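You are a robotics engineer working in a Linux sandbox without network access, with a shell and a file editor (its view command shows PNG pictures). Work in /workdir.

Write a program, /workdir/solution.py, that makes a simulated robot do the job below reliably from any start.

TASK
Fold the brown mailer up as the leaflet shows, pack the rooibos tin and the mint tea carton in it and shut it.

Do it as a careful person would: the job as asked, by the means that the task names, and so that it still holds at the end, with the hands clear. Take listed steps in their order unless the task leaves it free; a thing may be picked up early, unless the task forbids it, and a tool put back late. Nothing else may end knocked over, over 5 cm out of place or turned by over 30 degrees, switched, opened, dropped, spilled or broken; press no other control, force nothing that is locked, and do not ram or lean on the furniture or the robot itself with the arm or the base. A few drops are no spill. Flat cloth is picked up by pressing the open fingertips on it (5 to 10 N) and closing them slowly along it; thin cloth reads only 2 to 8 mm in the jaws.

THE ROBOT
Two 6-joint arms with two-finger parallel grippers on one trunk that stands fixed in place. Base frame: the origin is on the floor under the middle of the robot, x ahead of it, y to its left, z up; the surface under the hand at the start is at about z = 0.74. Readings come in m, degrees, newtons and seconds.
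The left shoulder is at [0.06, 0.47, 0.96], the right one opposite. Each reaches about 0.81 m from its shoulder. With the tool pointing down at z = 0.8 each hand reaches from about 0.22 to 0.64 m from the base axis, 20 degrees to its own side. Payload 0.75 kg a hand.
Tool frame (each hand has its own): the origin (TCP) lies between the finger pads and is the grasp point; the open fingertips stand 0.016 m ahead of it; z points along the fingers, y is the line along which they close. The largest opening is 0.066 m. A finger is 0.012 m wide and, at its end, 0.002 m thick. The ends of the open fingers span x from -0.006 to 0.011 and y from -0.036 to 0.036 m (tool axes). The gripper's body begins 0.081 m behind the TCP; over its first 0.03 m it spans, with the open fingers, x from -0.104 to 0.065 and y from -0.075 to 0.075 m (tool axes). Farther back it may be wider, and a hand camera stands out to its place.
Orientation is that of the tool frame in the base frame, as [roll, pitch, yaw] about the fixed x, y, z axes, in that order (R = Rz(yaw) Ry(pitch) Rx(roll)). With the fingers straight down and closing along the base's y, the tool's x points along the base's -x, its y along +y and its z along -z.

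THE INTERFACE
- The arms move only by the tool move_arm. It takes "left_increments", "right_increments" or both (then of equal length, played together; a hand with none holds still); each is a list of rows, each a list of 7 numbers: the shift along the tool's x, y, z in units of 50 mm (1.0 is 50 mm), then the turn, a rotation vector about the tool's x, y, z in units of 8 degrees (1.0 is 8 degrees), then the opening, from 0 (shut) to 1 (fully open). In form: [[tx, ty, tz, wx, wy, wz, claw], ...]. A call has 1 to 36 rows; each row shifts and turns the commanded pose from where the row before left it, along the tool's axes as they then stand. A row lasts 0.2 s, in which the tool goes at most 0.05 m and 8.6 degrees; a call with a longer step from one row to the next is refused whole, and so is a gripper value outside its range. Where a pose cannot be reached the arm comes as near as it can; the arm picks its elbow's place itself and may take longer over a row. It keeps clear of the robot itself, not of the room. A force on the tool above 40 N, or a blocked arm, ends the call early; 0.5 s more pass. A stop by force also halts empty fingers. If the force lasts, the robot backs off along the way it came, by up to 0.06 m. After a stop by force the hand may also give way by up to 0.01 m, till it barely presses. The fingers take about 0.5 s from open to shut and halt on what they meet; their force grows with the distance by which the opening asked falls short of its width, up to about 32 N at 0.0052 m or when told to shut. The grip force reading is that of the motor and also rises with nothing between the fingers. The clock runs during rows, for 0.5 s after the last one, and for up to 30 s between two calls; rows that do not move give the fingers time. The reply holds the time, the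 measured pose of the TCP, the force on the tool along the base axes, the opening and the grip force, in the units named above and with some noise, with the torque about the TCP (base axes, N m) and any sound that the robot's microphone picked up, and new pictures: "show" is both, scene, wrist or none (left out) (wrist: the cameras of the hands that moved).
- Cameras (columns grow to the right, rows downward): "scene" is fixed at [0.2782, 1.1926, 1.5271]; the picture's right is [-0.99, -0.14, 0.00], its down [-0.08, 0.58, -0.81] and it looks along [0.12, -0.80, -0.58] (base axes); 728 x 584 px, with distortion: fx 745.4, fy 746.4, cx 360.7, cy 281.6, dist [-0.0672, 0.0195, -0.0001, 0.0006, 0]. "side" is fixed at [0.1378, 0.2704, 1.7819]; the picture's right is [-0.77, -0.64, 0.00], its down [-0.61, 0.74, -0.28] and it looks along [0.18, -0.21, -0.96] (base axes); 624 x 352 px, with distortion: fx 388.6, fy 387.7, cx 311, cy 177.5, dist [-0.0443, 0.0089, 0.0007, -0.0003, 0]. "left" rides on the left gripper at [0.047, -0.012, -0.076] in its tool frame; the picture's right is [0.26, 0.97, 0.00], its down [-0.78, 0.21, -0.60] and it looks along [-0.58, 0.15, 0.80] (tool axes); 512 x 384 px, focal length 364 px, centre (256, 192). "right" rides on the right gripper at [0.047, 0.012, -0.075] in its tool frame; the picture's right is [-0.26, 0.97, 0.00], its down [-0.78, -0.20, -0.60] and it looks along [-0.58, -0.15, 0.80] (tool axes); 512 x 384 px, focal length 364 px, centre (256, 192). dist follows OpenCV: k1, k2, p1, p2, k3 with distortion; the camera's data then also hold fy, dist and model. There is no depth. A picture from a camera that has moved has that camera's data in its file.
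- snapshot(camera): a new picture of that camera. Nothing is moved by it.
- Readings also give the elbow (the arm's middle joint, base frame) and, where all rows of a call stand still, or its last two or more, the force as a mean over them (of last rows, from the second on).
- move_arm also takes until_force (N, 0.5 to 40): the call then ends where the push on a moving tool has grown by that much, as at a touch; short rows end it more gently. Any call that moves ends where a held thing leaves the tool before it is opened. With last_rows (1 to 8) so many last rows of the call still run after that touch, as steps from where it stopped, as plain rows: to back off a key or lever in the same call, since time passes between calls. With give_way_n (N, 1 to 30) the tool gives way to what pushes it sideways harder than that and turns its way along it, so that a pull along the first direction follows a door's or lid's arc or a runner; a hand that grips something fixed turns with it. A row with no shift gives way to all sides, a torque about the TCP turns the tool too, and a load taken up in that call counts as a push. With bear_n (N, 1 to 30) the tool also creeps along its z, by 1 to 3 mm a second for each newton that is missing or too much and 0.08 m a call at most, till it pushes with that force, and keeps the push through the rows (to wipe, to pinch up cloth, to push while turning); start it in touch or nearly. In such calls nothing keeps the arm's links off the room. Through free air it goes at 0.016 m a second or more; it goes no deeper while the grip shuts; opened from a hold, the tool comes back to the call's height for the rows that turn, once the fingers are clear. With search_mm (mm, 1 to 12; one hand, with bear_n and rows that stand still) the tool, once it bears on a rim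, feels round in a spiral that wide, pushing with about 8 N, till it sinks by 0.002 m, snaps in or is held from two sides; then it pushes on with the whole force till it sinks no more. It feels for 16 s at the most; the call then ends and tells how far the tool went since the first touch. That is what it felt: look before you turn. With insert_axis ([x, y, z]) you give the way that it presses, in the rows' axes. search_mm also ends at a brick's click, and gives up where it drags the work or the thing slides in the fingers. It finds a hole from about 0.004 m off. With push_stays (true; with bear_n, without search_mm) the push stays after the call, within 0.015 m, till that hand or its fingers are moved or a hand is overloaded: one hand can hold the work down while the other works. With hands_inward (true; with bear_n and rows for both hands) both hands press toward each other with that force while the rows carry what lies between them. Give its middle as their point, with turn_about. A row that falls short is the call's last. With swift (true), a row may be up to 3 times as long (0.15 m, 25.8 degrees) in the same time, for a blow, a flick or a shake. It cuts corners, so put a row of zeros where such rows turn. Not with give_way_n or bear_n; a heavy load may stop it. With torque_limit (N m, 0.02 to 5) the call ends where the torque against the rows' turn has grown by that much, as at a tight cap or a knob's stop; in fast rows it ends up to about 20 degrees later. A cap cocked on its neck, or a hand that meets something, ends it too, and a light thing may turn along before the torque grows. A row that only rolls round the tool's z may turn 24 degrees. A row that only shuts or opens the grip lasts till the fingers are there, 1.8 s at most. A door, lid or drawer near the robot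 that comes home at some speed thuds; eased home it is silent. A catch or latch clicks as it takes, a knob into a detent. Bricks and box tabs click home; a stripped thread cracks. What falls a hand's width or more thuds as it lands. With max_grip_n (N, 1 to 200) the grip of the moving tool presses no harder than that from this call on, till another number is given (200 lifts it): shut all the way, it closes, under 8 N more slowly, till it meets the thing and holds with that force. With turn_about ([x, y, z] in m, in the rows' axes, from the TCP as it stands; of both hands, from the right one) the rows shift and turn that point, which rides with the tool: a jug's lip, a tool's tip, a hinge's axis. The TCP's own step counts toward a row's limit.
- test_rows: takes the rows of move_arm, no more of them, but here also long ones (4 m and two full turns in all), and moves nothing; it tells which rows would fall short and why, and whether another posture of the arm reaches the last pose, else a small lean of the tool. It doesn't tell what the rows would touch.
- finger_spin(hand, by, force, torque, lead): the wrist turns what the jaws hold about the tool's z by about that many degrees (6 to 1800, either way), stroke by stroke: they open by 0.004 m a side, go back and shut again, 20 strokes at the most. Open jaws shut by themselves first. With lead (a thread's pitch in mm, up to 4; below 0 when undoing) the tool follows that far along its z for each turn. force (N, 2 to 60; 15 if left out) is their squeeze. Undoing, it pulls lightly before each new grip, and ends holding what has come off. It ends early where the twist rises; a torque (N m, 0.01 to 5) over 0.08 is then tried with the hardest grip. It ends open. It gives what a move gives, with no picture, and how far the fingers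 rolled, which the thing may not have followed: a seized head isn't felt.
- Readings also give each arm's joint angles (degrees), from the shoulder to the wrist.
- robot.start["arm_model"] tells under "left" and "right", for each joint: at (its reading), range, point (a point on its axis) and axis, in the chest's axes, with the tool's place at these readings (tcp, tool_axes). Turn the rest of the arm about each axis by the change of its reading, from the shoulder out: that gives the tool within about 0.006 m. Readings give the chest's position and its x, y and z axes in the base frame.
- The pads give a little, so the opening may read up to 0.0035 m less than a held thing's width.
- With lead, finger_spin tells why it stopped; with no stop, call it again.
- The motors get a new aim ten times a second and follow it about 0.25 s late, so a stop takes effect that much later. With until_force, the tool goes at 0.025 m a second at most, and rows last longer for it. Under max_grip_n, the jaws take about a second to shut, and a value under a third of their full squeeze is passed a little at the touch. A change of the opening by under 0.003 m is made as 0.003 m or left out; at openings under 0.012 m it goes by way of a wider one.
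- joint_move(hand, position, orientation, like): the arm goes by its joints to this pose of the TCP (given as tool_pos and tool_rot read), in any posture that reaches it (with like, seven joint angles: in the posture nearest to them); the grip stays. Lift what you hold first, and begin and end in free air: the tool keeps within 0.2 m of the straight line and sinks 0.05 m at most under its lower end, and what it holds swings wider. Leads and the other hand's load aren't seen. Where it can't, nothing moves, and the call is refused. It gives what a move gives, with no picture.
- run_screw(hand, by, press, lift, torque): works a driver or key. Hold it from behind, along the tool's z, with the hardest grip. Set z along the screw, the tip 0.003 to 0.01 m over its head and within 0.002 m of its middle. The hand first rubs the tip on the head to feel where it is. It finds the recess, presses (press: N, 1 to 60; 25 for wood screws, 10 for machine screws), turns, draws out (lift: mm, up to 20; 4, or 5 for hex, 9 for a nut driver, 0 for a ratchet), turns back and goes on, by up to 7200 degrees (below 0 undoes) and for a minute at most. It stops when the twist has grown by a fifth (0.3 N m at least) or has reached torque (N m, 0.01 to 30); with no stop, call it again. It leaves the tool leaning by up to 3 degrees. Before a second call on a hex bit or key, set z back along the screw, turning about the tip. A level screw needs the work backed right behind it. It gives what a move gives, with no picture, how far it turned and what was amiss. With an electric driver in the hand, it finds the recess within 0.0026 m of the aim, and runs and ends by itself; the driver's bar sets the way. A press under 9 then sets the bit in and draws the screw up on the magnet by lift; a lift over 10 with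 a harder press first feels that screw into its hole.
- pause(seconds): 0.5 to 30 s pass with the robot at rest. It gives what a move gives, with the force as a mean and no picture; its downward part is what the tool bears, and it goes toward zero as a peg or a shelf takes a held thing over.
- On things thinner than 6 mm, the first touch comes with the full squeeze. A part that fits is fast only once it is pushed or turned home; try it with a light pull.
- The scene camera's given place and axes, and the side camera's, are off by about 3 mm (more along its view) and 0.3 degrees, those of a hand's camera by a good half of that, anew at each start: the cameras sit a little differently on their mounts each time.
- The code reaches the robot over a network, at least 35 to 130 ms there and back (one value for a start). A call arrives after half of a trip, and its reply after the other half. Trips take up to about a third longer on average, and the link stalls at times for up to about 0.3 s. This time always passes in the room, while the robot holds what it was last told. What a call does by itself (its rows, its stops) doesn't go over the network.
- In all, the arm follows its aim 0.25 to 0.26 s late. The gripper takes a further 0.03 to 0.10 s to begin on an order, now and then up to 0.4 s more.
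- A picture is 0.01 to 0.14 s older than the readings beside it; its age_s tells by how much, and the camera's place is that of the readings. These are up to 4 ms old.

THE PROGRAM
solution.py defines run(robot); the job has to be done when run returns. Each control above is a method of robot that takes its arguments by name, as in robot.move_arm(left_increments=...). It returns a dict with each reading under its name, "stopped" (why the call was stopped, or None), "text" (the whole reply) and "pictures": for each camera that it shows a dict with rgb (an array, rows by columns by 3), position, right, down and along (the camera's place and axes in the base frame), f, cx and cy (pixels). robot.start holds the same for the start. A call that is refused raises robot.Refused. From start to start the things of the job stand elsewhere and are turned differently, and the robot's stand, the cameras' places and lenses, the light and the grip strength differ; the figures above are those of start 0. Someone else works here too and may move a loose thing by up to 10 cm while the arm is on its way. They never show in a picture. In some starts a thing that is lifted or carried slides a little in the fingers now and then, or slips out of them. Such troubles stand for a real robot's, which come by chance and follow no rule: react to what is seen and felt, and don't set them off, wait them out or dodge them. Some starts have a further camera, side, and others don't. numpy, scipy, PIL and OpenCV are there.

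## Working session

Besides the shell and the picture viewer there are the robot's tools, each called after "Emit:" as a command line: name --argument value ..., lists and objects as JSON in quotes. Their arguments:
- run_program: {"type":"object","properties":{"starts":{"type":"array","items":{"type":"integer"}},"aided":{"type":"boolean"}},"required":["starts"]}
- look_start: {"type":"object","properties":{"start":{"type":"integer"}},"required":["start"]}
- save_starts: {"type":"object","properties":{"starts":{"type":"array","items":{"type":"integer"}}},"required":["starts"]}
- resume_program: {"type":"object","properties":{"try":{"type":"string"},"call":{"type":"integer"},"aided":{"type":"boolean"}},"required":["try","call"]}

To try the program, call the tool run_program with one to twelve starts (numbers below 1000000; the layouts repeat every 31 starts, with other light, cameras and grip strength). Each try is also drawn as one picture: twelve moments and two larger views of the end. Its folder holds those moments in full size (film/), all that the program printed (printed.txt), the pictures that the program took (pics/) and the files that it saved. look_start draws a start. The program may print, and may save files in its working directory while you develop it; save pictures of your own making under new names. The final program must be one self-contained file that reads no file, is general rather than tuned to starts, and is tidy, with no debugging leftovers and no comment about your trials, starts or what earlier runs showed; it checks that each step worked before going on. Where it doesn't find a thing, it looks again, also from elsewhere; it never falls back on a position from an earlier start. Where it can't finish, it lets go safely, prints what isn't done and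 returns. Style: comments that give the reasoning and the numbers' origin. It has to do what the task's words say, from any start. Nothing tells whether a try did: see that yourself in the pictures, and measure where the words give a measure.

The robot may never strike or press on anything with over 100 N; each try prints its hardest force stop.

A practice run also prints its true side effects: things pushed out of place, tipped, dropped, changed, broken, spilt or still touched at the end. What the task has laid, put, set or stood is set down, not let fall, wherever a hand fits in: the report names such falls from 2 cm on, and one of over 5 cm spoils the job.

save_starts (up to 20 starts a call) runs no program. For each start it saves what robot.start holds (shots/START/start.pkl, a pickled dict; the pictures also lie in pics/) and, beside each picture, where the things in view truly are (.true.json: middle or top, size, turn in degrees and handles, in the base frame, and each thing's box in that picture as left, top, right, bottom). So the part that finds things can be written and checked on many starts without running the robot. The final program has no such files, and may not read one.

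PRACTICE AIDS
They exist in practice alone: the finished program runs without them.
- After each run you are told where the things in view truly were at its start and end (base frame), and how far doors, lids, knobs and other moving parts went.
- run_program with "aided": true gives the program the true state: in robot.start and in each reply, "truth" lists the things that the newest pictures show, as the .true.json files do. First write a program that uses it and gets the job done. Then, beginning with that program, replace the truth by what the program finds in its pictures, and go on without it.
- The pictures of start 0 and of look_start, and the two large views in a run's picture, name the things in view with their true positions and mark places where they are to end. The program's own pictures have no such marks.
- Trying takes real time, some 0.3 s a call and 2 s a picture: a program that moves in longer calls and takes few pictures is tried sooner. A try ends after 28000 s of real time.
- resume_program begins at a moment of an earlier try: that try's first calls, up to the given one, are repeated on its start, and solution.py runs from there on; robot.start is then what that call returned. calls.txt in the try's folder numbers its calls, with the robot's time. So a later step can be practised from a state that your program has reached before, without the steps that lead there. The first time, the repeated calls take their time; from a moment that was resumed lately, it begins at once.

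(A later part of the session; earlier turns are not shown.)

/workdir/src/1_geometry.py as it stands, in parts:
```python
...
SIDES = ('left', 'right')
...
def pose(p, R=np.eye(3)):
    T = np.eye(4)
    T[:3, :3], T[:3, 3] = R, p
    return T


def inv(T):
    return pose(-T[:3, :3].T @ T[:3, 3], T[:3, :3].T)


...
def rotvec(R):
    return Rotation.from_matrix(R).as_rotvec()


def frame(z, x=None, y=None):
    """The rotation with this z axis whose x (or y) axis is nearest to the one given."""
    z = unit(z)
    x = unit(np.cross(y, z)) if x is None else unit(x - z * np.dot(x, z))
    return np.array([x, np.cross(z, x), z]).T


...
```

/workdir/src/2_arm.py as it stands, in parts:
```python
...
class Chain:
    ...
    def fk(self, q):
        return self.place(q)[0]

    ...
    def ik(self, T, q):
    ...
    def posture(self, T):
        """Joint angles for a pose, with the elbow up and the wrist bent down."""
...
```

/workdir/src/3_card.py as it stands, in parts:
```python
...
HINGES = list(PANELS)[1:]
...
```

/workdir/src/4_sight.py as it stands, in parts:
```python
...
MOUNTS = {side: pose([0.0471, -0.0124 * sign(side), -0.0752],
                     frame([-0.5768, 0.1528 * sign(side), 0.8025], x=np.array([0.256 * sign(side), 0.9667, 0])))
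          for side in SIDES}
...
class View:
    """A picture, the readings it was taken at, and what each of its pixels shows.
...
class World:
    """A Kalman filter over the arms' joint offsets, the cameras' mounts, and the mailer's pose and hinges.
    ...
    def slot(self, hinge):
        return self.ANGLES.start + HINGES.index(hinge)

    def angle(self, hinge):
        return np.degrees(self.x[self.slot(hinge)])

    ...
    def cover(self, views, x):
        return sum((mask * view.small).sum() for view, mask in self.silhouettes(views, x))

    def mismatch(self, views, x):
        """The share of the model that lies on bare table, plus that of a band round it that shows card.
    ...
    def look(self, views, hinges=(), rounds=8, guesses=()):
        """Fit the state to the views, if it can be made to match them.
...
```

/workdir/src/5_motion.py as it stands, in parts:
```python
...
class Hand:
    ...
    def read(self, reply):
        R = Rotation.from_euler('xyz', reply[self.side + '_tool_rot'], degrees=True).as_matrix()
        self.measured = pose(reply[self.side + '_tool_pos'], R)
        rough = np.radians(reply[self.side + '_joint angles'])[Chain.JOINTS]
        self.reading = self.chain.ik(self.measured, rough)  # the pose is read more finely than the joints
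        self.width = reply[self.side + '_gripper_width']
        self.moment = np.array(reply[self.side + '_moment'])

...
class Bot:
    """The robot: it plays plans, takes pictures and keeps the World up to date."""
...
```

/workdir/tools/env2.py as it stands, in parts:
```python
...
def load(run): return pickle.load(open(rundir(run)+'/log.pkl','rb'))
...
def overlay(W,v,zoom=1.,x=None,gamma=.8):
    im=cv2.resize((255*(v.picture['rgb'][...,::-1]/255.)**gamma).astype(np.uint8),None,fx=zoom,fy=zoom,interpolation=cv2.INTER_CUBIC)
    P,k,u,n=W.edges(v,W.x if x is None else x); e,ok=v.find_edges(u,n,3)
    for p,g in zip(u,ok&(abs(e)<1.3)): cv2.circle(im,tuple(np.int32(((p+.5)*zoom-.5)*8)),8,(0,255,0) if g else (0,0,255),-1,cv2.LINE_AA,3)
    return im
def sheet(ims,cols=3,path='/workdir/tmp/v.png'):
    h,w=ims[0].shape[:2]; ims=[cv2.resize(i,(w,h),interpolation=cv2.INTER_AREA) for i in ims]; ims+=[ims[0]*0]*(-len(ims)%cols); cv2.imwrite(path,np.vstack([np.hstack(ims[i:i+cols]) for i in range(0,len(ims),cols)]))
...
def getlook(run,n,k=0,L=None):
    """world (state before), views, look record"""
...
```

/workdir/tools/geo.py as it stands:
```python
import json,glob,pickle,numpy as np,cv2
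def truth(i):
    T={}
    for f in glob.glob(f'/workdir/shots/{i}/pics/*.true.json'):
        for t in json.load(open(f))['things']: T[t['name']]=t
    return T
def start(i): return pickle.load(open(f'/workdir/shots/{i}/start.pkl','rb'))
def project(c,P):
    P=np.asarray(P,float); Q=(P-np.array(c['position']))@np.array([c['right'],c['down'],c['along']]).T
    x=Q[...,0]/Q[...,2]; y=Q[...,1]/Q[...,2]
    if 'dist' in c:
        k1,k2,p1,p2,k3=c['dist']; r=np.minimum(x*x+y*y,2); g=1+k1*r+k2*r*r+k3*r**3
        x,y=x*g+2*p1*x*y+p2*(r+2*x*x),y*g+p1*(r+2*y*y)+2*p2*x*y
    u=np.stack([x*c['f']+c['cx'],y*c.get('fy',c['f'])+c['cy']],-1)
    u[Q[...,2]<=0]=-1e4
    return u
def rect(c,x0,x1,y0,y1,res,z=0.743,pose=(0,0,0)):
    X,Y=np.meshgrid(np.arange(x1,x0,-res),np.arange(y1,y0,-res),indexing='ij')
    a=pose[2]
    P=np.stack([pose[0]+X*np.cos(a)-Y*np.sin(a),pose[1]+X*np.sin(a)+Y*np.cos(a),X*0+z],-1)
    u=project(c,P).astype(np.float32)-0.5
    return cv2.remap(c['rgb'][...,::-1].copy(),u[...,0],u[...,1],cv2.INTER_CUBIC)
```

Emit:
run_program --starts '[174,180]' --aided true

```text
start 174: the program ran to its end; ended at 869 s after 327 calls; force stops 0; side effects: none; picture: runs/111_start174/film.png
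truly, at the start (base frame, m): brown mailer middle [0.344, -0.124, 0.741], turned -110.0 degrees; rooibos tin middle [0.31, 0.145, 0.749], turned -112.0 degrees; brown mailer inside top [0.348, -0.125, 0.743], turned -110.0 degrees; mint tea carton middle [0.455, -0.421, 0.749], turned -29.0 degrees; brown mailer right inner wall middle [0.276, -0.311, 0.741], turned to 0.0 degrees (shut 90.0, open 0.0); brown mailer right wall top middle [0.288, -0.279, 0.741], turned to 0.0 degrees (shut 90.0, open 0.0); brown mailer right back ear middle [0.385, -0.266, 0.741], turned to 0.0 degrees (shut 90.0, open 0.0); brown mailer right outer wall middle [0.3, -0.246, 0.741], turned to -0.0 degrees (shut 90.0, open 0.0); brown mailer right lid wing middle [0.471, -0.287, 0.741], turned to 0.0 degrees (shut 90.0, open 0.0); brown mailer left front ear middle [0.303, 0.018, 0.741], turned to -0.0 degrees (shut 90.0, open 0.0); brown mailer right front ear middle [0.222, -0.207, 0.741], turned to -0.0 degrees (shut 90.0, open 0.0); thick post middle [0.355, -0.648, 0.808], turned -90.0 degrees; brown mailer left outer wall middle [0.388, -0.002, 0.741], turned to -0.0 degrees (shut 90.0, open 0.0); brown mailer left wall top middle [0.4, 0.031, 0.741], turned to 0.0 degrees (shut 90.0, open 0.0); brown mailer left inner wall middle [0.412, 0.063, 0.741], turned to 0.0 degrees (shut 90.0, open 0.0); thin post middle [0.299, -0.648, 0.8], turned -90.0 degrees
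truly, at the end (base frame, m): brown mailer middle [0.384, -0.01, 0.741], turned -93.0 degrees; rooibos tin middle [0.391, 0.025, 0.752], turned -3.0 degrees; brown mailer inside top [0.388, -0.01, 0.743], turned -93.0 degrees; mint tea carton middle [0.389, -0.051, 0.752], turned -1.0 degrees; brown mailer right wall top middle [0.379, -0.105, 0.805], turned to 78.8 degrees (shut 90.0, open 0.0); brown mailer left wall top middle [0.389, 0.085, 0.805], turned to 81.6 degrees (shut 90.0, open 0.0); brown mailer right outer wall middle [0.379, -0.109, 0.773], turned to 89.7 degrees (shut 90.0, open 0.0); brown mailer right back ear middle [0.41, -0.107, 0.771], turned to 89.5 degrees (shut 90.0, open 0.0); brown mailer left outer wall middle [0.389, 0.088, 0.773], turned to 89.6 degrees (shut 90.0, open 0.0); brown mailer right inner wall middle [0.379, -0.101, 0.775], turned to 100.5 degrees (shut 90.0, open 0.0); brown mailer right front ear middle [0.347, -0.104, 0.772], turned to 89.5 degrees (shut 90.0, open 0.0); brown mailer left front ear middle [0.357, 0.086, 0.772], turned to 89.5 degrees (shut 90.0, open 0.0); brown mailer right lid wing middle [0.381, -0.094, 0.779], turned to 98.0 degrees (shut 90.0, open 0.0); brown mailer left inner wall middle [0.388, 0.081, 0.775], turned to 97.7 degrees (shut 90.0, open 0.0); brown mailer left back ear middle [0.419, 0.083, 0.771], turned to 89.5 degrees (shut 90.0, open 0.0); brown mailer left lid wing middle [0.389, 0.073, 0.779], turned to 97.9 degrees (shut 90.0, open 0.0)
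truly, parts that move: brown mailer right inner wall turns from 90 (shut) to 0 (open) degrees: 0 at the start, -0.1 to 110.3 on the way, 100.5 at the end; brown mailer right wall top turns from 90 (shut) to 0 (open) degrees: 0 at the start, -1.6 to 80.3 on the way, 78.8 at the end; brown mailer right back ear turns from 90 (shut) to 0 (open) degrees: 0 at the start, -12.1 to 172 on the way, 89.5 at the end; brown mailer right outer wall turns from 90 (shut) to 0 (open) degrees: -0 at the start, -0.1 to 90.8 on the way, 89.7 at the end; brown mailer right lid wing turns from 90 (shut) to 0 (open) degrees: 0 at the start, -0.2 to 172 on the way, 98 at the end; brown mailer left front ear turns from 90 (shut) to 0 (open) degrees: -0 at the start, -35.7 to 172 on the way, 89.5 at the end; brown mailer right front ear turns from 90 (shut) to 0 (open) degrees: -0 at the start, -35.7 to 172 on the way, 89.5 at the end; brown mailer left outer wall turns from 90 (shut) to 0 (open) degrees: -0 at the start, -0 to 90.6 on the way, 89.6 at the end

start 180: the program ran to its end; ended at 892 s after 345 calls; force stops 0; side effects: none; picture: runs/111_start180/film.png
truly, at the start (base frame, m): brown mailer middle [0.325, 0.105, 0.741], turned -108.0 degrees; rooibos tin middle [0.403, 0.47, 0.749], turned -167.0 degrees; brown mailer inside top [0.329, 0.104, 0.743], turned -108.0 degrees; mint tea carton middle [0.332, -0.321, 0.749], turned 45.0 degrees; brown mailer right outer wall middle [0.284, -0.018, 0.741], turned to -0.0 degrees (shut 90.0, open 0.0); brown mailer right wall top middle [0.273, -0.052, 0.741], turned to 0.0 degrees (shut 90.0, open 0.0); brown mailer right inner wall middle [0.262, -0.084, 0.741], turned to 0.0 degrees (shut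 90.0, open 0.0); brown mailer right back ear middle [0.369, -0.036, 0.741], turned to 0.0 degrees (shut 90.0, open 0.0); brown mailer left inner wall middle [0.387, 0.294, 0.741], turned to 0.0 degrees (shut 90.0, open 0.0); brown mailer right front ear middle [0.205, 0.018, 0.741], turned to -0.0 degrees (shut 90.0, open 0.0); brown mailer left wall top middle [0.377, 0.261, 0.741], turned to 0.0 degrees (shut 90.0, open 0.0); brown mailer back wall middle [0.408, 0.077, 0.741], turned to -0.0 degrees (shut 90.0, open 0.0); brown mailer left outer wall middle [0.366, 0.228, 0.741], turned to -0.0 degrees (shut 90.0, open 0.0); brown mailer right lid wing middle [0.456, -0.055, 0.741], turned to 0.0 degrees (shut 90.0, open 0.0); brown mailer front wall middle [0.241, 0.133, 0.741], turned to 0.0 degrees (shut 90.0, open 0.0); brown mailer left back ear middle [0.445, 0.192, 0.741], turned to 0.0 degrees (shut 90.0, open 0.0)
truly, at the end (base frame, m): brown mailer middle [0.372, -0.005, 0.741], turned -91.0 degrees; rooibos tin middle [0.377, 0.028, 0.752], turned 179.0 degrees; brown mailer inside top [0.376, -0.005, 0.743], turned -91.0 degrees; mint tea carton middle [0.377, -0.043, 0.752], turned 180.0 degrees; brown mailer right wall top middle [0.369, -0.1, 0.805], turned to 81.0 degrees (shut 90.0, open 0.0); brown mailer left wall top middle [0.374, 0.09, 0.805], turned to 81.4 degrees (shut 90.0, open 0.0); brown mailer right outer wall middle [0.369, -0.104, 0.773], turned to 89.6 degrees (shut 90.0, open 0.0); brown mailer right back ear middle [0.4, -0.101, 0.771], turned to 89.5 degrees (shut 90.0, open 0.0); brown mailer right inner wall middle [0.37, -0.096, 0.775], turned to 98.3 degrees (shut 90.0, open 0.0); brown mailer left outer wall middle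 [0.374, 0.093, 0.773], turned to 89.6 degrees (shut 90.0, open 0.0); brown mailer right lid wing middle [0.371, -0.089, 0.779], turned to 98.6 degrees (shut 90.0, open 0.0); brown mailer left front ear middle [0.342, 0.091, 0.772], turned to 89.5 degrees (shut 90.0, open 0.0); brown mailer left inner wall middle [0.374, 0.086, 0.775], turned to 97.8 degrees (shut 90.0, open 0.0); brown mailer left back ear middle [0.405, 0.089, 0.771], turned to 89.5 degrees (shut 90.0, open 0.0); brown mailer left lid wing middle [0.375, 0.079, 0.779], turned to 97.8 degrees (shut 90.0, open 0.0); thick post middle [0.355, -0.448, 0.808], turned -90.0 degrees
truly, parts that move: brown mailer right outer wall turns from 90 (shut) to 0 (open) degrees: -0 at the start, -0.1 to 90.8 on the way, 89.6 at the end; brown mailer right wall top turns from 90 (shut) to 0 (open) degrees: 0 at the start, -1.4 to 90.2 on the way, 81 at the end; brown mailer right inner wall turns from 90 (shut) to 0 (open) degrees: 0 at the start, -0.1 to 109.5 on the way, 98.3 at the end; brown mailer right back ear turns from 90 (shut) to 0 (open) degrees: 0 at the start, -13.5 to 172 on the way, 89.5 at the end; brown mailer left inner wall turns from 90 (shut) to 0 (open) degrees: 0 at the start, 0 to 109.4 on the way, 97.8 at the end; brown mailer right front ear turns from 90 (shut) to 0 (open) degrees: -0 at the start, -35.4 to 172 on the way, 89.5 at the end; brown mailer left wall top turns from 90 (shut) to 0 (open) degrees: 0 at the start, -0.1 to 93.6 on the way, 81.4 at the end; brown mailer back wall turns from 90 (shut) to 0 (open) degrees: -0 at the start, -0.1 to 147.6 on the way, 90.9 at the end
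```

```bash
cd /workdir && ls runs/110_start180/pics/*.png | xargs -n1 basename | tail -28 | tr '\n' ' '; cat runs/110_start180/pics/372_left.json; python3 - <<'E'
import cv2,numpy as np
d='runs/110_start180/pics/'
fs=['357_left','358_right','359_scene','372_left','373_right','374_scene','378_left','379_right','380_scene']
ims=[cv2.resize(cv2.imread(d+f+'.png'),(512,384)) for f in fs]
for i,f in zip(ims,fs): cv2.putText(i,f,(5,18),0,.6,(0,255,255),2)
cv2.imwrite('tmp/v.png',np.vstack([np.hstack(ims[i:i+3]) for i in (0,3,6)]))
E
```

```text
319_scene.png 330_left.png 331_right.png 332_scene.png 340_left.png 341_right.png 342_scene.png 350_left.png 351_right.png 352_scene.png 357_left.png 358_right.png 359_scene.png 372_left.png 373_right.png 374_scene.png 378_left.png 379_right.png 380_scene.png 384_left.png 385_right.png 386_scene.png 390_left.png 391_right.png 392_scene.png 396_left.png 397_right.png 398_scene.png {"position": [0.3647, 0.3289, 0.9087], "right": [0.9773, 0.1837, -0.1051], "down": [0.1806, -0.4663, 0.866], "along": [0.1101, -0.8653, -0.489], "f": 364.4, "cx": 256.0, "cy": 192.0, "age_s": 0.041}
```

View /workdir/tmp/v.png

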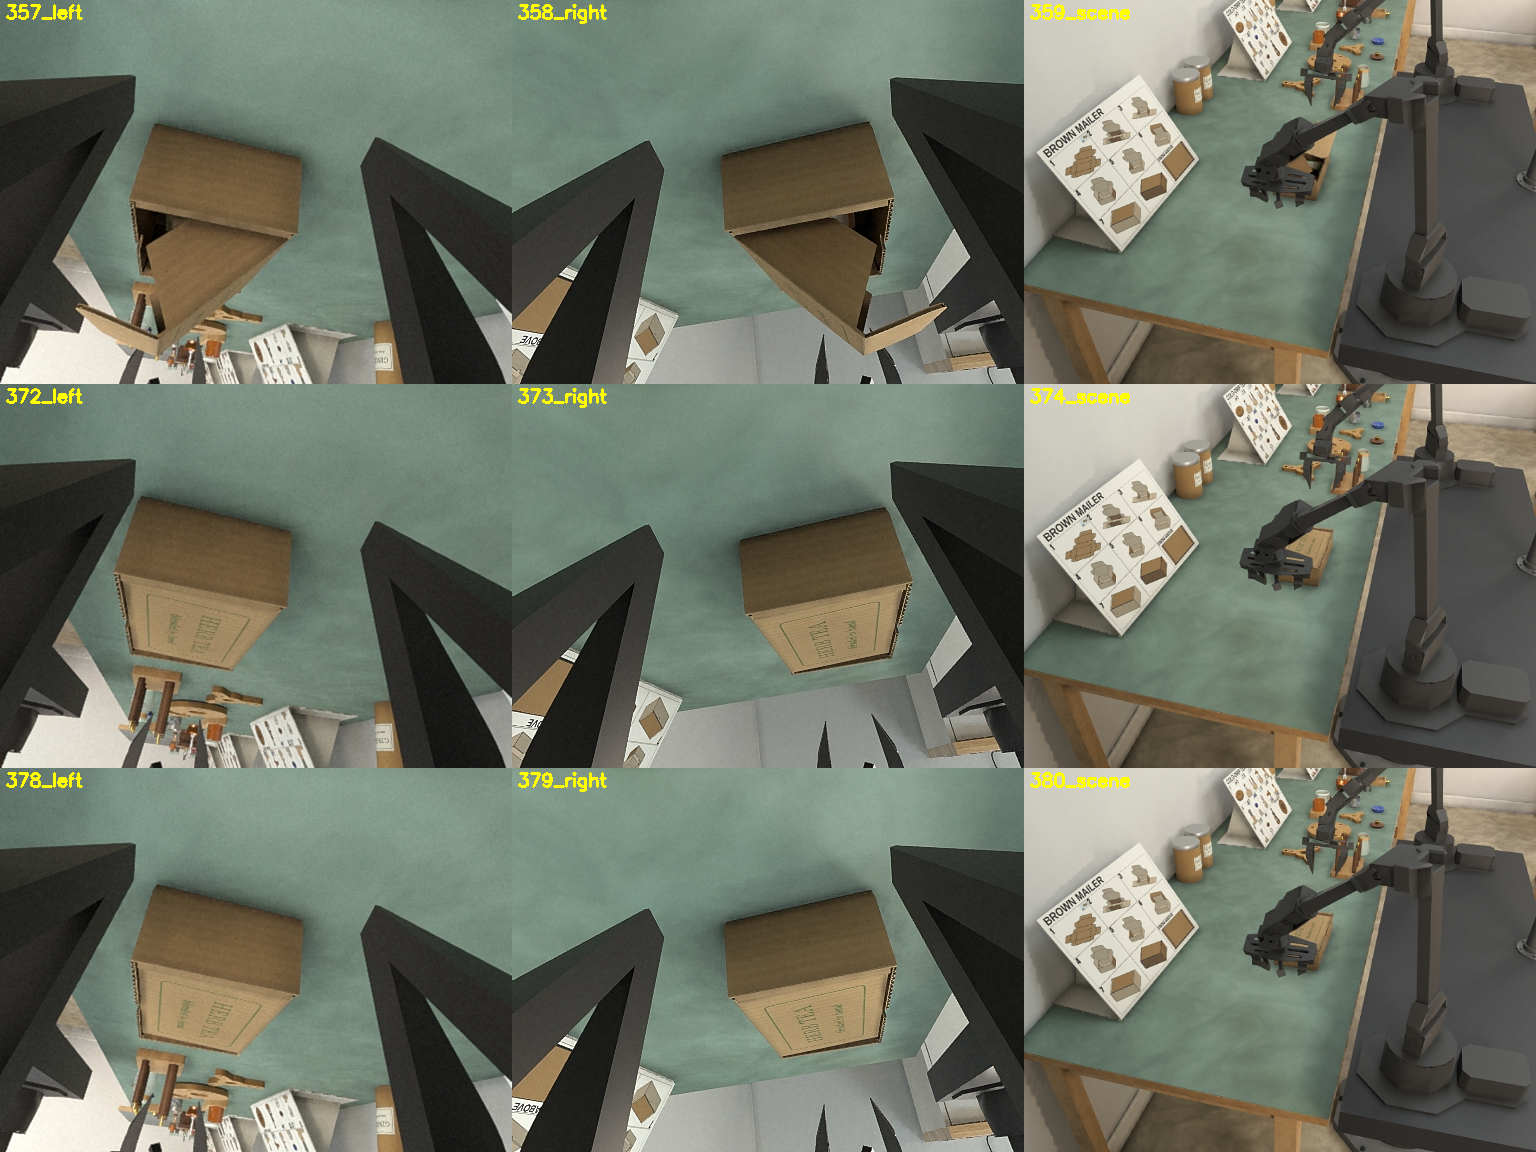

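```bash
cd /workdir && grep -E "^==|look" runs/111_start180/out.txt | tail -14 | cut -c1-200; cat > tools/replay.py <<'E'
# exec after env2: views from an unlogged try's pictures, with readings recovered from the pictures' own poses
import json
def pic_pose(p): return pose(p['position'], frame(p['along'], x=np.array(p['right'])))
def bias_of(run,L,W):
    out={}
    for side in SIDES:
        D=[]
        for l in L:
            for lk in l.get('looks',[]):
                for name,q,w,m in lk['views']:
                    if name==side:
                        p=[e for e in L if e['n']==m][0]['r']['pictures'][name]
                        A=W.chain[side].fk(q); B=pic_pose(p)
                        D.append((B[:3,3]-(A@MOUNTS[side])[:3,3], rotvec((inv(A@MOUNTS[side])@B)[:3,:3])))
        D=np.array(D); out[side]=np.median(D,0); print(side,out[side]*1e3,D.std(0)*1e3)
    return out
def other_view(d,f,W,tints,bias,q0=None,width=0.0659):
    name=f.split('_')[1]; p=json.load(open(f'{d}/pics/{f}.json')); p['rgb']=cv2.imread(f'{d}/pics/{f}.png')[...,::-1].copy()
    if name not in SIDES: return View(name,p,tints)
    B=pic_pose(p); B[:3,3]-=bias[name][0]; B[:3,:3]=B[:3,:3]@Rotation.from_rotvec(-bias[name][1]).as_matrix()
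    T=B@inv(MOUNTS[name]); q=W.chain[name].ik(T,q0) if q0 is not None else W.chain[name].posture(T)
    return View(name,p,tints,q,width)
E
cat > tmp/r180.py <<'E'
exec(open('/workdir/tools/env2.py').read()); exec(open('/workdir/tools/replay.py').read())
L=load('111_start180'); n=[l['n'] for l in L if 'looks' in l][-1]
W,V,lk=getlook('111_start180',n,0,L); bias=bias_of('111_start180',L,W)
print(lk['hinges'],lk['guesses'],{h:round(W.angle(h)) for h in HINGES})
x0,P0=W.x.copy(),W.P.copy()
for k in (372,378,384,390,396):
    VV=[other_view('runs/110_start180',f'{k+i}_{nm}',W,dict(lk['tints']),bias,V[i].q) for i,nm in enumerate(('left','right','scene'))]
    W.x,W.P=x0.copy(),P0.copy()
    ok=W.look(VV,lk['hinges'],6,lk['guesses'])
    print(k,ok,round(W.mismatch(VV,W.x),3),W.x[W.MAILER]*[1e3,1e3,57.3],{h:round(W.angle(h),1) for h in ('back','lid','tuck','left wing','right wing')})
E
python3 tmp/r180.py
```

```text
== pack the mint tea carton from #273 t=681
#285 look_in<pack r -28 11 176 e 3 1 3 w52.9
#287 look_in<pack r -38 140 136 w52.9
  look ok le+ri+sc mis 0.00 1s box(373 -1 -1) err(1 -0 -1)
== fold the tuck flap from #291 t=717
  look ok le+ri+sc mis 0.00 1s box(372 -2 -1) err(0 -1 -1)
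== fold the left wing in from #303 t=761
  look ok le+ri+sc mis 0.00 1s box(373 -1 -1) err(1 -0 -1) Lwing=96/98
== fold the right wing in from #313 t=796
  look ok le+ri+sc mis 0.00 1s box(373 -2 -1) err(1 -1 -1) Rwing=90/99
== crease the lid from #323 t=832
  look ok le+ri+sc mis 0.01 1s box(375 -2 -1) err(-0 -1 -0) lid=45 tuck=64 Rwing=93/99
== shut the lid from #330 t=858
  look ok le+ri+sc mis 0.00 1s box(370 -6 -2) err(-2 -1 -1) lid=93 tuck=90 Rwing=93/99
left [[ 1.254  0.611 -1.317]
 [ 0.881  0.836  0.704]] [[0.253 0.213 0.165]
 [0.977 0.856 0.594]]
right [[ 0.078 -0.008  0.055]
 [-1.453  0.052 -0.826]] [[0.197 0.208 0.133]
 [0.617 0.888 0.653]]
['lid', 'tuck'] [{'lid': 50, 'tuck': 65}, {'lid': np.float64(44.58484306760933), 'tuck': np.float64(63.92674247672543)}] {'front': 90, 'back': 89, 'lid': 90, 'tuck': 90, 'left front ear': 90, 'left back ear': 90, 'left wing': 97, 'left outer': 90, 'left top': 78, 'left inner': 101, 'right front ear': 90, 'right back ear': 90, 'right wing': 93, 'right outer': 89, 'right top': 78, 'right inner': 101}
372 True 0.01 [366.05    7.057  -0.725] {'back': np.float64(89.4), 'lid': np.float64(93.1), 'tuck': np.float64(54.3), 'left wing': np.float64(96.5), 'right wing': np.float64(93.3)}
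378 True 0.0 [366.52    8.079  -0.795] {'back': np.float64(89.4), 'lid': np.float64(93.3), 'tuck': np.float64(90.0), 'left wing': np.float64(96.5), 'right wing': np.float64(93.3)}
384 True 0.0 [367.942   9.383  -0.699] {'back': np.float64(89.4), 'lid': np.float64(93.3), 'tuck': np.float64(90.0), 'left wing': np.float64(96.5), 'right wing': np.float64(93.3)}
390 True 0.0 [369.173  11.091  -1.122] {'back': np.float64(89.4), 'lid': np.float64(93.3), 'tuck': np.float64(90.0), 'left wing': np.float64(96.5), 'right wing': np.float64(93.3)}
396 True 0.0 [370.265  11.988  -1.225] {'back': np.float64(89.4), 'lid': np.float64(93.3), 'tuck': np.float64(90.0), 'left wing': np.float64(96.5), 'right wing': np.float64(93.3)}
```

```bash
cd /workdir && cat > tmp/r180b.py <<'E'
exec(open('/workdir/tools/env2.py').read()); exec(open('/workdir/tools/replay.py').read())
L=load('111_start180'); N=[l['n'] for l in L if 'looks' in l]
W,V,lk=getlook('111_start180',N[-3],0,L); bias=bias_of('111_start180',L,W); W.x=lk['after'].copy()
bot=Bot.__new__(Bot); bot.world=W; bot.known={h for h in HINGES if h not in ('lid','tuck','left wing','right wing')}
_ref=World.refine
def ref(s,views,start,prior):
    c,x,P=_ref(s,views,start,prior); print('    start',np.degrees(start[[s.slot('lid'),s.slot('tuck')]]).round(),'->',np.degrees(x[[s.slot('lid'),s.slot('tuck')]]).round(),c,round(s.mismatch(views,x),3),round(s.cover(views,x))); return c,x,P
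World.refine=ref
shut=({'lid':90,'tuck':90},{'lid':50,'tuck':65})
for k,o in ((350,({'right wing':98},)),(357,({'lid':42,'tuck':61},)),(372,shut),(378,shut),(384,shut),(390,shut),(396,shut)):
    VV=[other_view('runs/110_start180',f'{k+i}_{nm}',W,dict(lk['tints']),bias,V[i].q) for i,nm in enumerate(('left','right','scene'))]
    bot.snap=lambda c:VV
    bot.look(*o)
    print(k,round(W.mismatch(VV,W.x),3),W.x[W.MAILER]*[1e3,1e3,57.3],{h:round(float(W.angle(h)),1) for h in ('back','lid','tuck','left wing','right wing')})
    if k==378: sheet([overlay(W,v,1.25) for v in VV[:2]],2)
E
python3 tmp/r180b.py
```

```text
left [[ 1.254  0.611 -1.317]
 [ 0.881  0.836  0.704]] [[0.253 0.213 0.165]
 [0.977 0.856 0.594]]
right [[ 0.078 -0.008  0.055]
 [-1.453  0.052 -0.826]] [[0.197 0.208 0.133]
 [0.617 0.888 0.653]]
    start [-0. 63.] -> [-0. 62.] 504 0.001 3824
    start [-0. 63.] -> [-0. 62.] 500 0.001 3823
    start [-0. 63.] -> [-0. 62.] 507 0.001 3827
350 0.001 [371.652   1.532  -1.144] {'back': 89.3, 'lid': -0.0, 'tuck': 62.3, 'left wing': 96.3, 'right wing': 88.0}
    start [44. 61.] -> [44. 65.] 414 0.001 3276
    start [44. 61.] -> [44. 65.] 413 0.001 3276
    start [-0. 62.] -> [ 0. 62.] 287 0.145 2475
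357 0.001 [374.734   1.363  -0.239] {'back': 89.3, 'lid': 44.0, 'tuck': 65.1, 'left wing': 95.3, 'right wing': 92.0}
    start [90. 56.] -> [93. 55.] 505 0.01 2887
    start [100.  90.] -> [93. 90.] 472 0.0 2938
    start [50. 65.] -> [46. 64.] 274 0.061 2826
    start [44. 65.] -> [45. 68.] 268 0.061 2839
372 0.01 [366.111   7.132  -0.706] {'back': 89.3, 'lid': 93.1, 'tuck': 54.5, 'left wing': 95.3, 'right wing': 92.0}
    start [90. 90.] -> [93. 90.] 442 0.0 2855
    start [90. 90.] -> [93. 90.] 442 0.0 2855
    start [50. 65.] -> [51. 69.] 276 0.06 2708
    start [93. 55.] -> [93. 54.] 474 0.015 2762
378 0.015 [366.564   8.252  -0.738] {'back': 89.3, 'lid': 93.4, 'tuck': 54.4, 'left wing': 95.3, 'right wing': 92.0}
    start [90. 90.] -> [93. 90.] 452 0.0 2815
    start [90. 90.] -> [93. 90.] 457 0.0 2815
    start [50. 65.] -> [51. 68.] 279 0.062 2727
    start [93. 54.] -> [93. 54.] 474 0.01 2740
384 0.01 [367.782   9.368  -0.759] {'back': 89.3, 'lid': 93.3, 'tuck': 54.3, 'left wing': 95.3, 'right wing': 92.0}
    start [90. 90.] -> [93. 90.] 426 0.0 2833
    start [90. 90.] -> [93. 90.] 444 0.0 2828
    start [50. 65.] -> [51. 67.] 273 0.063 2697
    start [93. 54.] -> [93. 52.] 467 0.023 2708
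390 0.0 [369.128  11.14   -1.118] {'back': 89.4, 'lid': 93.3, 'tuck': 90.0, 'left wing': 95.3, 'right wing': 92.0}
    start [90. 90.] -> [93. 90.] 446 0.0 2825
    start [90. 90.] -> [93. 90.] 442 0.0 2821
    start [50. 65.] -> [51. 66.] 261 0.06 2738
    start [93. 90.] -> [93. 90.] 444 0.0 2825
396 0.0 [370.233  12.035  -1.226] {'back': 89.4, 'lid': 93.3, 'tuck': 90.0, 'left wing': 95.3, 'right wing': 92.0}
```

```bash
cd /workdir && sed -n 100,235p runs/110_start174/calls.txt | awk '{printf "%s:%s:%s ",$1,$2,substr($4,1,1)} END{print ""}'; ls runs/110_start174/pics/*.png | xargs -n1 basename | tr '\n' ' '; echo; awk '/== fold the right ears/,/== roll the left/' runs/111_start174/out.txt | cut -c1-170
```

```text
100:208.6:s 101:213.3:m 102:213.4:s 103:213.5:s 104:213.6:s 105:217.5:m 106:219.3:m 107:221.3:m 108:221.4:s 109:221.5:s 110:221.7:s 111:230.1:m 112:238.0:m 113:240.0:m 114:241.8:m 115:243.2:m 116:251.4:m 117:253.2:m 118:260.3:m 119:265.7:m 120:272.0:m 121:279.0:m 122:279.1:s 123:279.2:s 124:279.3:s 125:282.9:m 126:283.0:s 127:283.1:s 128:283.2:s 129:287.1:m 130:288.9:m 131:291.0:m 132:291.1:s 133:291.2:s 134:291.3:s 135:299.6:m 136:307.4:m 137:308.2:m 138:316.2:m 139:324.0:m 140:331.8:m 141:334.4:m 142:340.5:m 143:347.6:m 144:347.7:s 145:347.8:s 146:347.9:s 147:351.7:m 148:351.8:s 149:351.9:s 150:352.0:s 151:355.8:m 152:358.6:m 153:360.6:m 154:360.7:s 155:360.9:s 156:361.0:s 157:364.2:m 158:364.3:s 159:364.4:s 160:364.5:s 161:368.4:m 162:370.2:m 163:372.2:m 164:372.3:s 165:372.4:s 166:372.6:s 167:379.3:m 168:381.7:m 169:382.7:m 170:383.7:m 171:391.6:m 172:396.9:m 173:399.6:m 174:407.4:m 175:411.8:m 176:414.6:m 177:421.1:m 178:422.7:m 179:422.8:s 180:422.9:s 181:423.0:s 182:430.1:m 183:432.5:m 184:433.5:m 185:441.4:m 186:446.8:m 187:449.4:m 188:457.3:m 189:461.7:m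 190:464.1:m 191:470.6:m 192:472.2:m 193:472.3:s 194:472.4:s 195:472.5:s 196:476.1:m 197:476.2:s 198:476.3:s 199:476.4:s 200:480.3:m 201:482.7:m 202:484.7:m 203:484.8:s 204:484.9:s 205:485.0:s 206:493.3:m 207:497.1:m 208:499.3:m 209:501.4:m 210:507.0:m 211:507.1:s 212:515.5:m 213:523.3:m 214:531.1:m 215:535.3:m 216:535.4:s 217:535.5:s 218:545.1:m 219:549.3:m 220:550.5:m 221:551.7:m 222:554.7:m 223:556.1:m 224:557.4:m 225:558.6:m 226:559.8:m 227:561.0:m 228:562.2:m 229:563.4:m 230:565.2:m 231:573.1:m 232:574.5:m 233:575.7:m 234:580.5:m 235:584.5:m 
000_left.png 000_right.png 000_scene.png 000_side.png 001_scene.png 002_side.png 003_left.png 004_right.png 006_scene.png 007_side.png 008_left.png 009_right.png 012_left.png 013_right.png 015_left.png 016_right.png 019_left.png 020_right.png 022_left.png 023_right.png 026_scene.png 027_side.png 028_left.png 029_right.png 032_left.png 033_right.png 034_scene.png 037_left.png 039_left.png 041_left.png 053_left.png 054_right.png 055_scene.png 057_left.png 058_right.png 059_scene.png 064_left.png 065_right.png 066_scene.png 068_left.png 069_right.png 071_scene.png 076_left.png 077_right.png 078_scene.png 090_left.png 091_right.png 092_scene.png 109_left.png 110_right.png 111_scene.png 113_left.png 114_right.png 115_scene.png 120_left.png 121_right.png 122_scene.png 124_left.png 125_right.png 126_scene.png 130_left.png 131_right.png 132_scene.png 147_left.png 148_right.png 149_scene.png 151_left.png 152_right.png 153_scene.png 157_left.png 158_right.png 159_scene.png 172_left.png 173_right.png 174_scene.png 176_left.png 177_right.png 178_scene.png 182_left.png 183_right.png 184_scene.png 186_left.png 187_right.png 188_scene.png 192_left.png 193_right.png 194_scene.png 209_left.png 210_right.png 211_scene.png 225_left.png 226_right.png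 227_scene.png 229_left.png 230_right.png 231_scene.png 235_left.png 236_right.png 237_scene.png 243_right.png 249_right.png 250_scene.png 271_left.png 272_right.png 273_scene.png 279_left.png 285_left.png 286_scene.png 300_left.png 301_right.png 302_scene.png 304_left.png 306_left.png 315_left.png 319_left.png 320_right.png 321_scene.png 323_right.png 325_right.png 333_right.png 336_left.png 337_right.png 338_scene.png 350_left.png 351_right.png 352_scene.png 360_left.png 361_right.png 362_scene.png 371_left.png 372_right.png 373_scene.png 378_left.png 379_right.png 380_scene.png 393_left.png 394_right.png 395_scene.png 
== fold the right ears in from #159 t=396
#160 ears l -15 21 50 w66.1
#161 hold<ears l -15 22 18 w65.8
#162 hold<ears l -16 23 18 e -1 3 -1 w65.0
#163 hold<ears l -16 23 18 e -1 3 -1 w65.5 LF(-9 14 24)
#164 pinch<fold_ear LF(-6 10 27) r -41 98 50 w50.1 | Rfear=103 front=85
#165 pinch<fold_ear r -57 91 51 w4.5 | Rfear=172 front=89 back=86
#166 fold_ear<ears r -52 175 60 w59.4 | Rfear=98
#167 pinch<fold_ear r 51 96 45 w28.6 | Rbear=119 back=80
#168 pinch<fold_ear r 56 95 46 w3.4 | Rbear=172 back=88
#169 fold_ear<ears r 54 177 60 w59.6 | back=86 Rbear=99
#170 ears l -3 250 119 w66.1 r 1 250 121 w65.8
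#171 watch l -4 250 120 w66.1 r 3 249 119 w65.8
  look ok le+ri+sc mis 0.00 2s box(410 -0 -0) err(-3 -0 1) Rfear=98/98 Rbear=95/99
== roll the right wall in from #174 t=446
#175 slide<side_wall l -0 199 90 w66.1 r -0 200 90 w65.8
  look ok le+ri+sc mis 0.00 1s box(410 0 -0) err(-3 0 1)
#179 slide<side_wall l -1 200 19 w66.1 r -1 199 19 w65.5
#180 drag<slide l -50 199 49 w66.1 r -46 199 52 w65.8 | box(379 -1 0)
#181 watch<slide l -2 251 119 w66.1 r -0 249 122 w65.8
  look ok le+ri+sc mis 0.00 1s box(376 -1 0) err(-3 -0 0)
#185 side_wall l -8 47 18 w0.0 | back=83
#186 stand_side<side_wall r -14 203 51 w65.8
#187 pry<stand_side r -17 207 20 e -2 3 -1 w65.8
#188 pry<stand_side r -15 195 20 w66.1
#189 pry<stand_side r -15 198 78 w65.8 | box(379 1 0) Rinner=18
  look ok ri mis 0.00 0s box(375 3 1) err(-4 2 1) Rbear=93/99 Router=1/0 Rtop=4/-2 Rinner=10/18
#191 stand_side<side_wall r -5 206 71 w0.0 | Rinner=38 Rtop=10 Router=13
#192 stand_side<side_wall r -10 94 79 w62.2 | Rtop=71 Rinner=23 Router=91 Rfear=105
#193 stand_side<side_wall r -10 154 117 w62.2 | Rinner=20 Rtop=48 Router=52 Rfear=98
#194 stand_side<side_wall r -3 248 122 w66.1
  look ok ri+sc mis 0.00 1s box(375 2 1) err(-4 0 -0) Router=51 Rtop=47/48 Rinner=22/20
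#197 roll_side<side_wall r 20 82 70 w51.2 | box(379 3 1) Rtop=74 Rinner=30 Router=84
#198 roll_side<side_wall r 19 91 49 e 2 0 4 w8.4 | Rbear=90 Rinner=110 Router=90 Rtop=71 Rfear=90 front=86
#199 roll_side<side_wall r 19 93 49 w8.4
#200 roll_side<side_wall r 19 93 49 w8.4
#201 roll_side<side_wall l -6 162 127 w0.0 | box(379 3 1) TILT2
#202 roll_side<side_wall r 18 93 49 w8.7 | box(378 1 1) Rinner=105 Rtop=76
#203 roll_side<side_wall r 18 93 49 w9.0 | Rinner=102 Rtop=79
#204 roll_side<side_wall r 18 93 49 w9.8 ODD {'heard': 'click, click'}
#205 roll_side<side_wall r 17 90 49 w13.7 | box(378 3 0)
#206 roll_side<side_wall r -17 134 131 w34.7 | box(380 5 0)
#207 watch l 5 249 119 w66.1 r -3 249 122 w65.8
  look ok le+ri+sc mis 0.00 2s box(376 4 1) err(-4 -1 1) Rfear=100/90 Rbear=96/90 Router=90/90 Rtop=80/79 Rinner=98/100
== roll the left wall in from #210 t=543
```

```bash
cd /workdir && python3 - <<'E'
import cv2,numpy as np
d='runs/110_start174/pics/'
fs=['209_left','210_right','225_left','226_right','271_left','272_right','300_left','301_right','333_right']
ims=[cv2.resize((255*(cv2.imread(d+f+'.png')/255.)**.7).astype(np.uint8),(512,384)) for f in fs]
for i,f in zip(ims,fs): cv2.putText(i,f,(5,18),0,.6,(0,255,255),2)
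cv2.imwrite('tmp/v.png',np.vstack([np.hstack(ims[i:i+3]) for i in (0,3,6)]))
E
```

```text
(no output)
```

View /workdir/tmp/v.png

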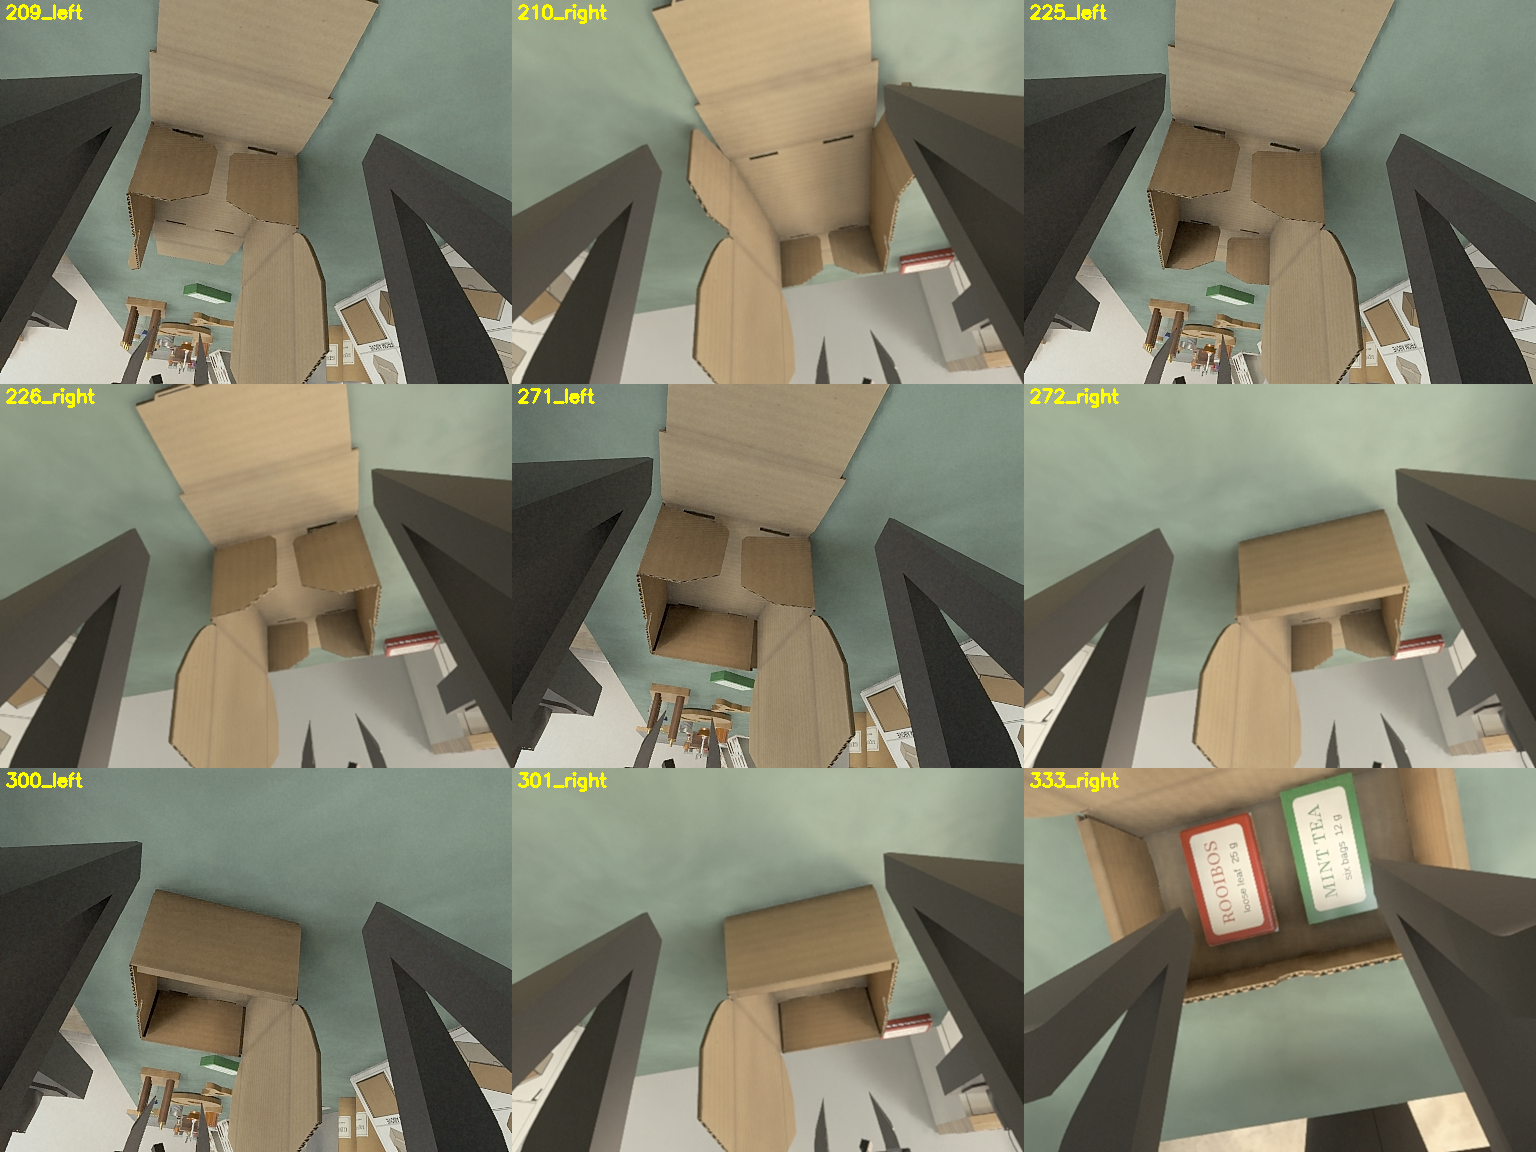

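```bash
cd /workdir && for R in runs/09[0-9]_start* runs/10[0-9]_start* runs/111_*; do [ -f $R/out.txt ] && echo "$(basename $R) $(grep -o "heard': '[^']*'" $R/out.txt | sed "s/heard': //" | tr '\n' ' ')"; done | awk '{n=$1; $1=""; c[$0]++; e[$0]=n} END{for(k in c) print c[k], k, e[k]}' | sort -rn; grep -n "def tilt" -A8 src/1_geometry.py; sed -n 1,60p src/3_card.py
```

```text
72  'click, click' 'click, click' 111_start180
9  095_start133
1  'click, click' 093_start124
78:def tilt(azimuth, lean, yaw):
79-    """A hand with its fingers down, turned by yaw, then leant so that they point toward the azimuth.
80-
81-    At yaw 0 the jaws close along y and the camera is on the -x side; at yaw 180 it is on the +x side.
82-    """
83-    c, s = cs(azimuth)
84-    return turn([s, -c, 0], lean) @ turn(Z, yaw) @ np.diag([-1.0, 1.0, -1.0])
85-
86-

# ---------------------------------------------------------------------------------------------------
# The mailer. Its frame has the origin under the middle of its floor, X toward the lid and Y to the left.
# ---------------------------------------------------------------------------------------------------

THICK = 0.0028
# Distances of the creases and free edges from the origin in the flat blank, measured in pictures of it.
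WALL, LID, TUCK = 0.0565, 0.1195, 0.2292                          # along X
EAR, WING, WING_EDGE = 0.095, 0.087, 0.1413                       # along Y
OUTER, TOP, INNER, INNER_EDGE = 0.0983, 0.1614, 0.1681, 0.2286    # along Y


def make_panels():
    """For each panel: its parent, a point on its crease, the crease's axis, and its outline (mm)."""
    def arc(x, y, radius, first, last):
        return [(x + radius * c, y + radius * s) for c, s in map(cs, np.linspace(first, last, 5))]

    def whole(half):
        return half + [(x, -y) for x, y in half[::-1]]

    panels = {'base': (None, None, None, whole([(-56.5, 98.3), (56.5, 98.3)])),
              'front': ('base', -WALL * X, Y, whole(arc(-119, 0, 10, 0, 90) + [(-119, 95), (-56.5, 95)])),
              'back': ('base', WALL * X, -Y, whole([(56.5, 95), (119.5, 95)])),
              'lid': ('back', LID * X, -Y, whole([(119.5, 88), (229.2, 88)])),
              'tuck': ('lid', TUCK * X, -Y, whole([(229.2, 83.3)] + arc(268, 65.3, 18, 90, 0)))}
    ear = [(59, 95), (59, 142.7), (63, 146.6), (101, 146.6), (115.6, 120.5), (117.5, 95)]
    wing = [(121.7, 88), (126, 101), (137.5, 115.7), (152.5, 130), (168.7, 141.3), (204.5, 141.3), (223, 88)]
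    inner = [(53.1, 168.1), (51, 228.6), (40, 228.6), (38, 231.6), (21, 231.6), (19, 228.6)]
    for side in SIDES:
        for name, parent, crease, outline in (
                ('front ear', 'front', EAR, [(-x, y) for x, y in ear]),
                ('back ear', 'back', EAR, ear),
                ('wing', 'lid', WING, wing),
                ('outer', 'base', OUTER, [(-57.5, 98.3), (-57.5, 161.4), (57.5, 161.4), (57.5, 98.3)]),
                ('top', side + ' outer', TOP, [(-53.3, 161.4), (-53.1, 168.1), (53.1, 168.1), (53.3, 161.4)]),
                ('inner', side + ' top', INNER, [(-x, y) for x, y in inner] + inner[::-1])):
            k = sign(side)
            panels[f'{side} {name}'] = (parent, k * crease * Y, k * X, [(x, k * y) for x, y in outline])
    return panels


PANELS = make_panels()
HINGES = list(PANELS)[1:]
OUTLINES = {name: np.c_[np.array(p[3]) / 1e3, np.zeros(len(p[3]))] for name, p in PANELS.items()}
# The four slots in the floor that take the inner walls' tabs (mm).
SLOTS = [[(x * 18, y * 89.5), (x * 41, y * 89.5), (x * 41, y * 93.5), (x * 18, y * 93.5)]
         for x in (1, -1) for y in (1, -1)]


def fold(radians):
    """Each panel's pose: it takes points of the flat blank (z = 0 in mid-card) to the mailer's frame."""
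    poses = {'base': pose(THICK / 2 * Z)}
    for name, angle in zip(HINGES, radians):
        parent, point, axis, _ = PANELS[name]
        R = rodrigues(axis * angle)
        poses[name] = poses[parent] @ pose(point - R @ point, R)
    return poses


def panel(name, **angles):
```

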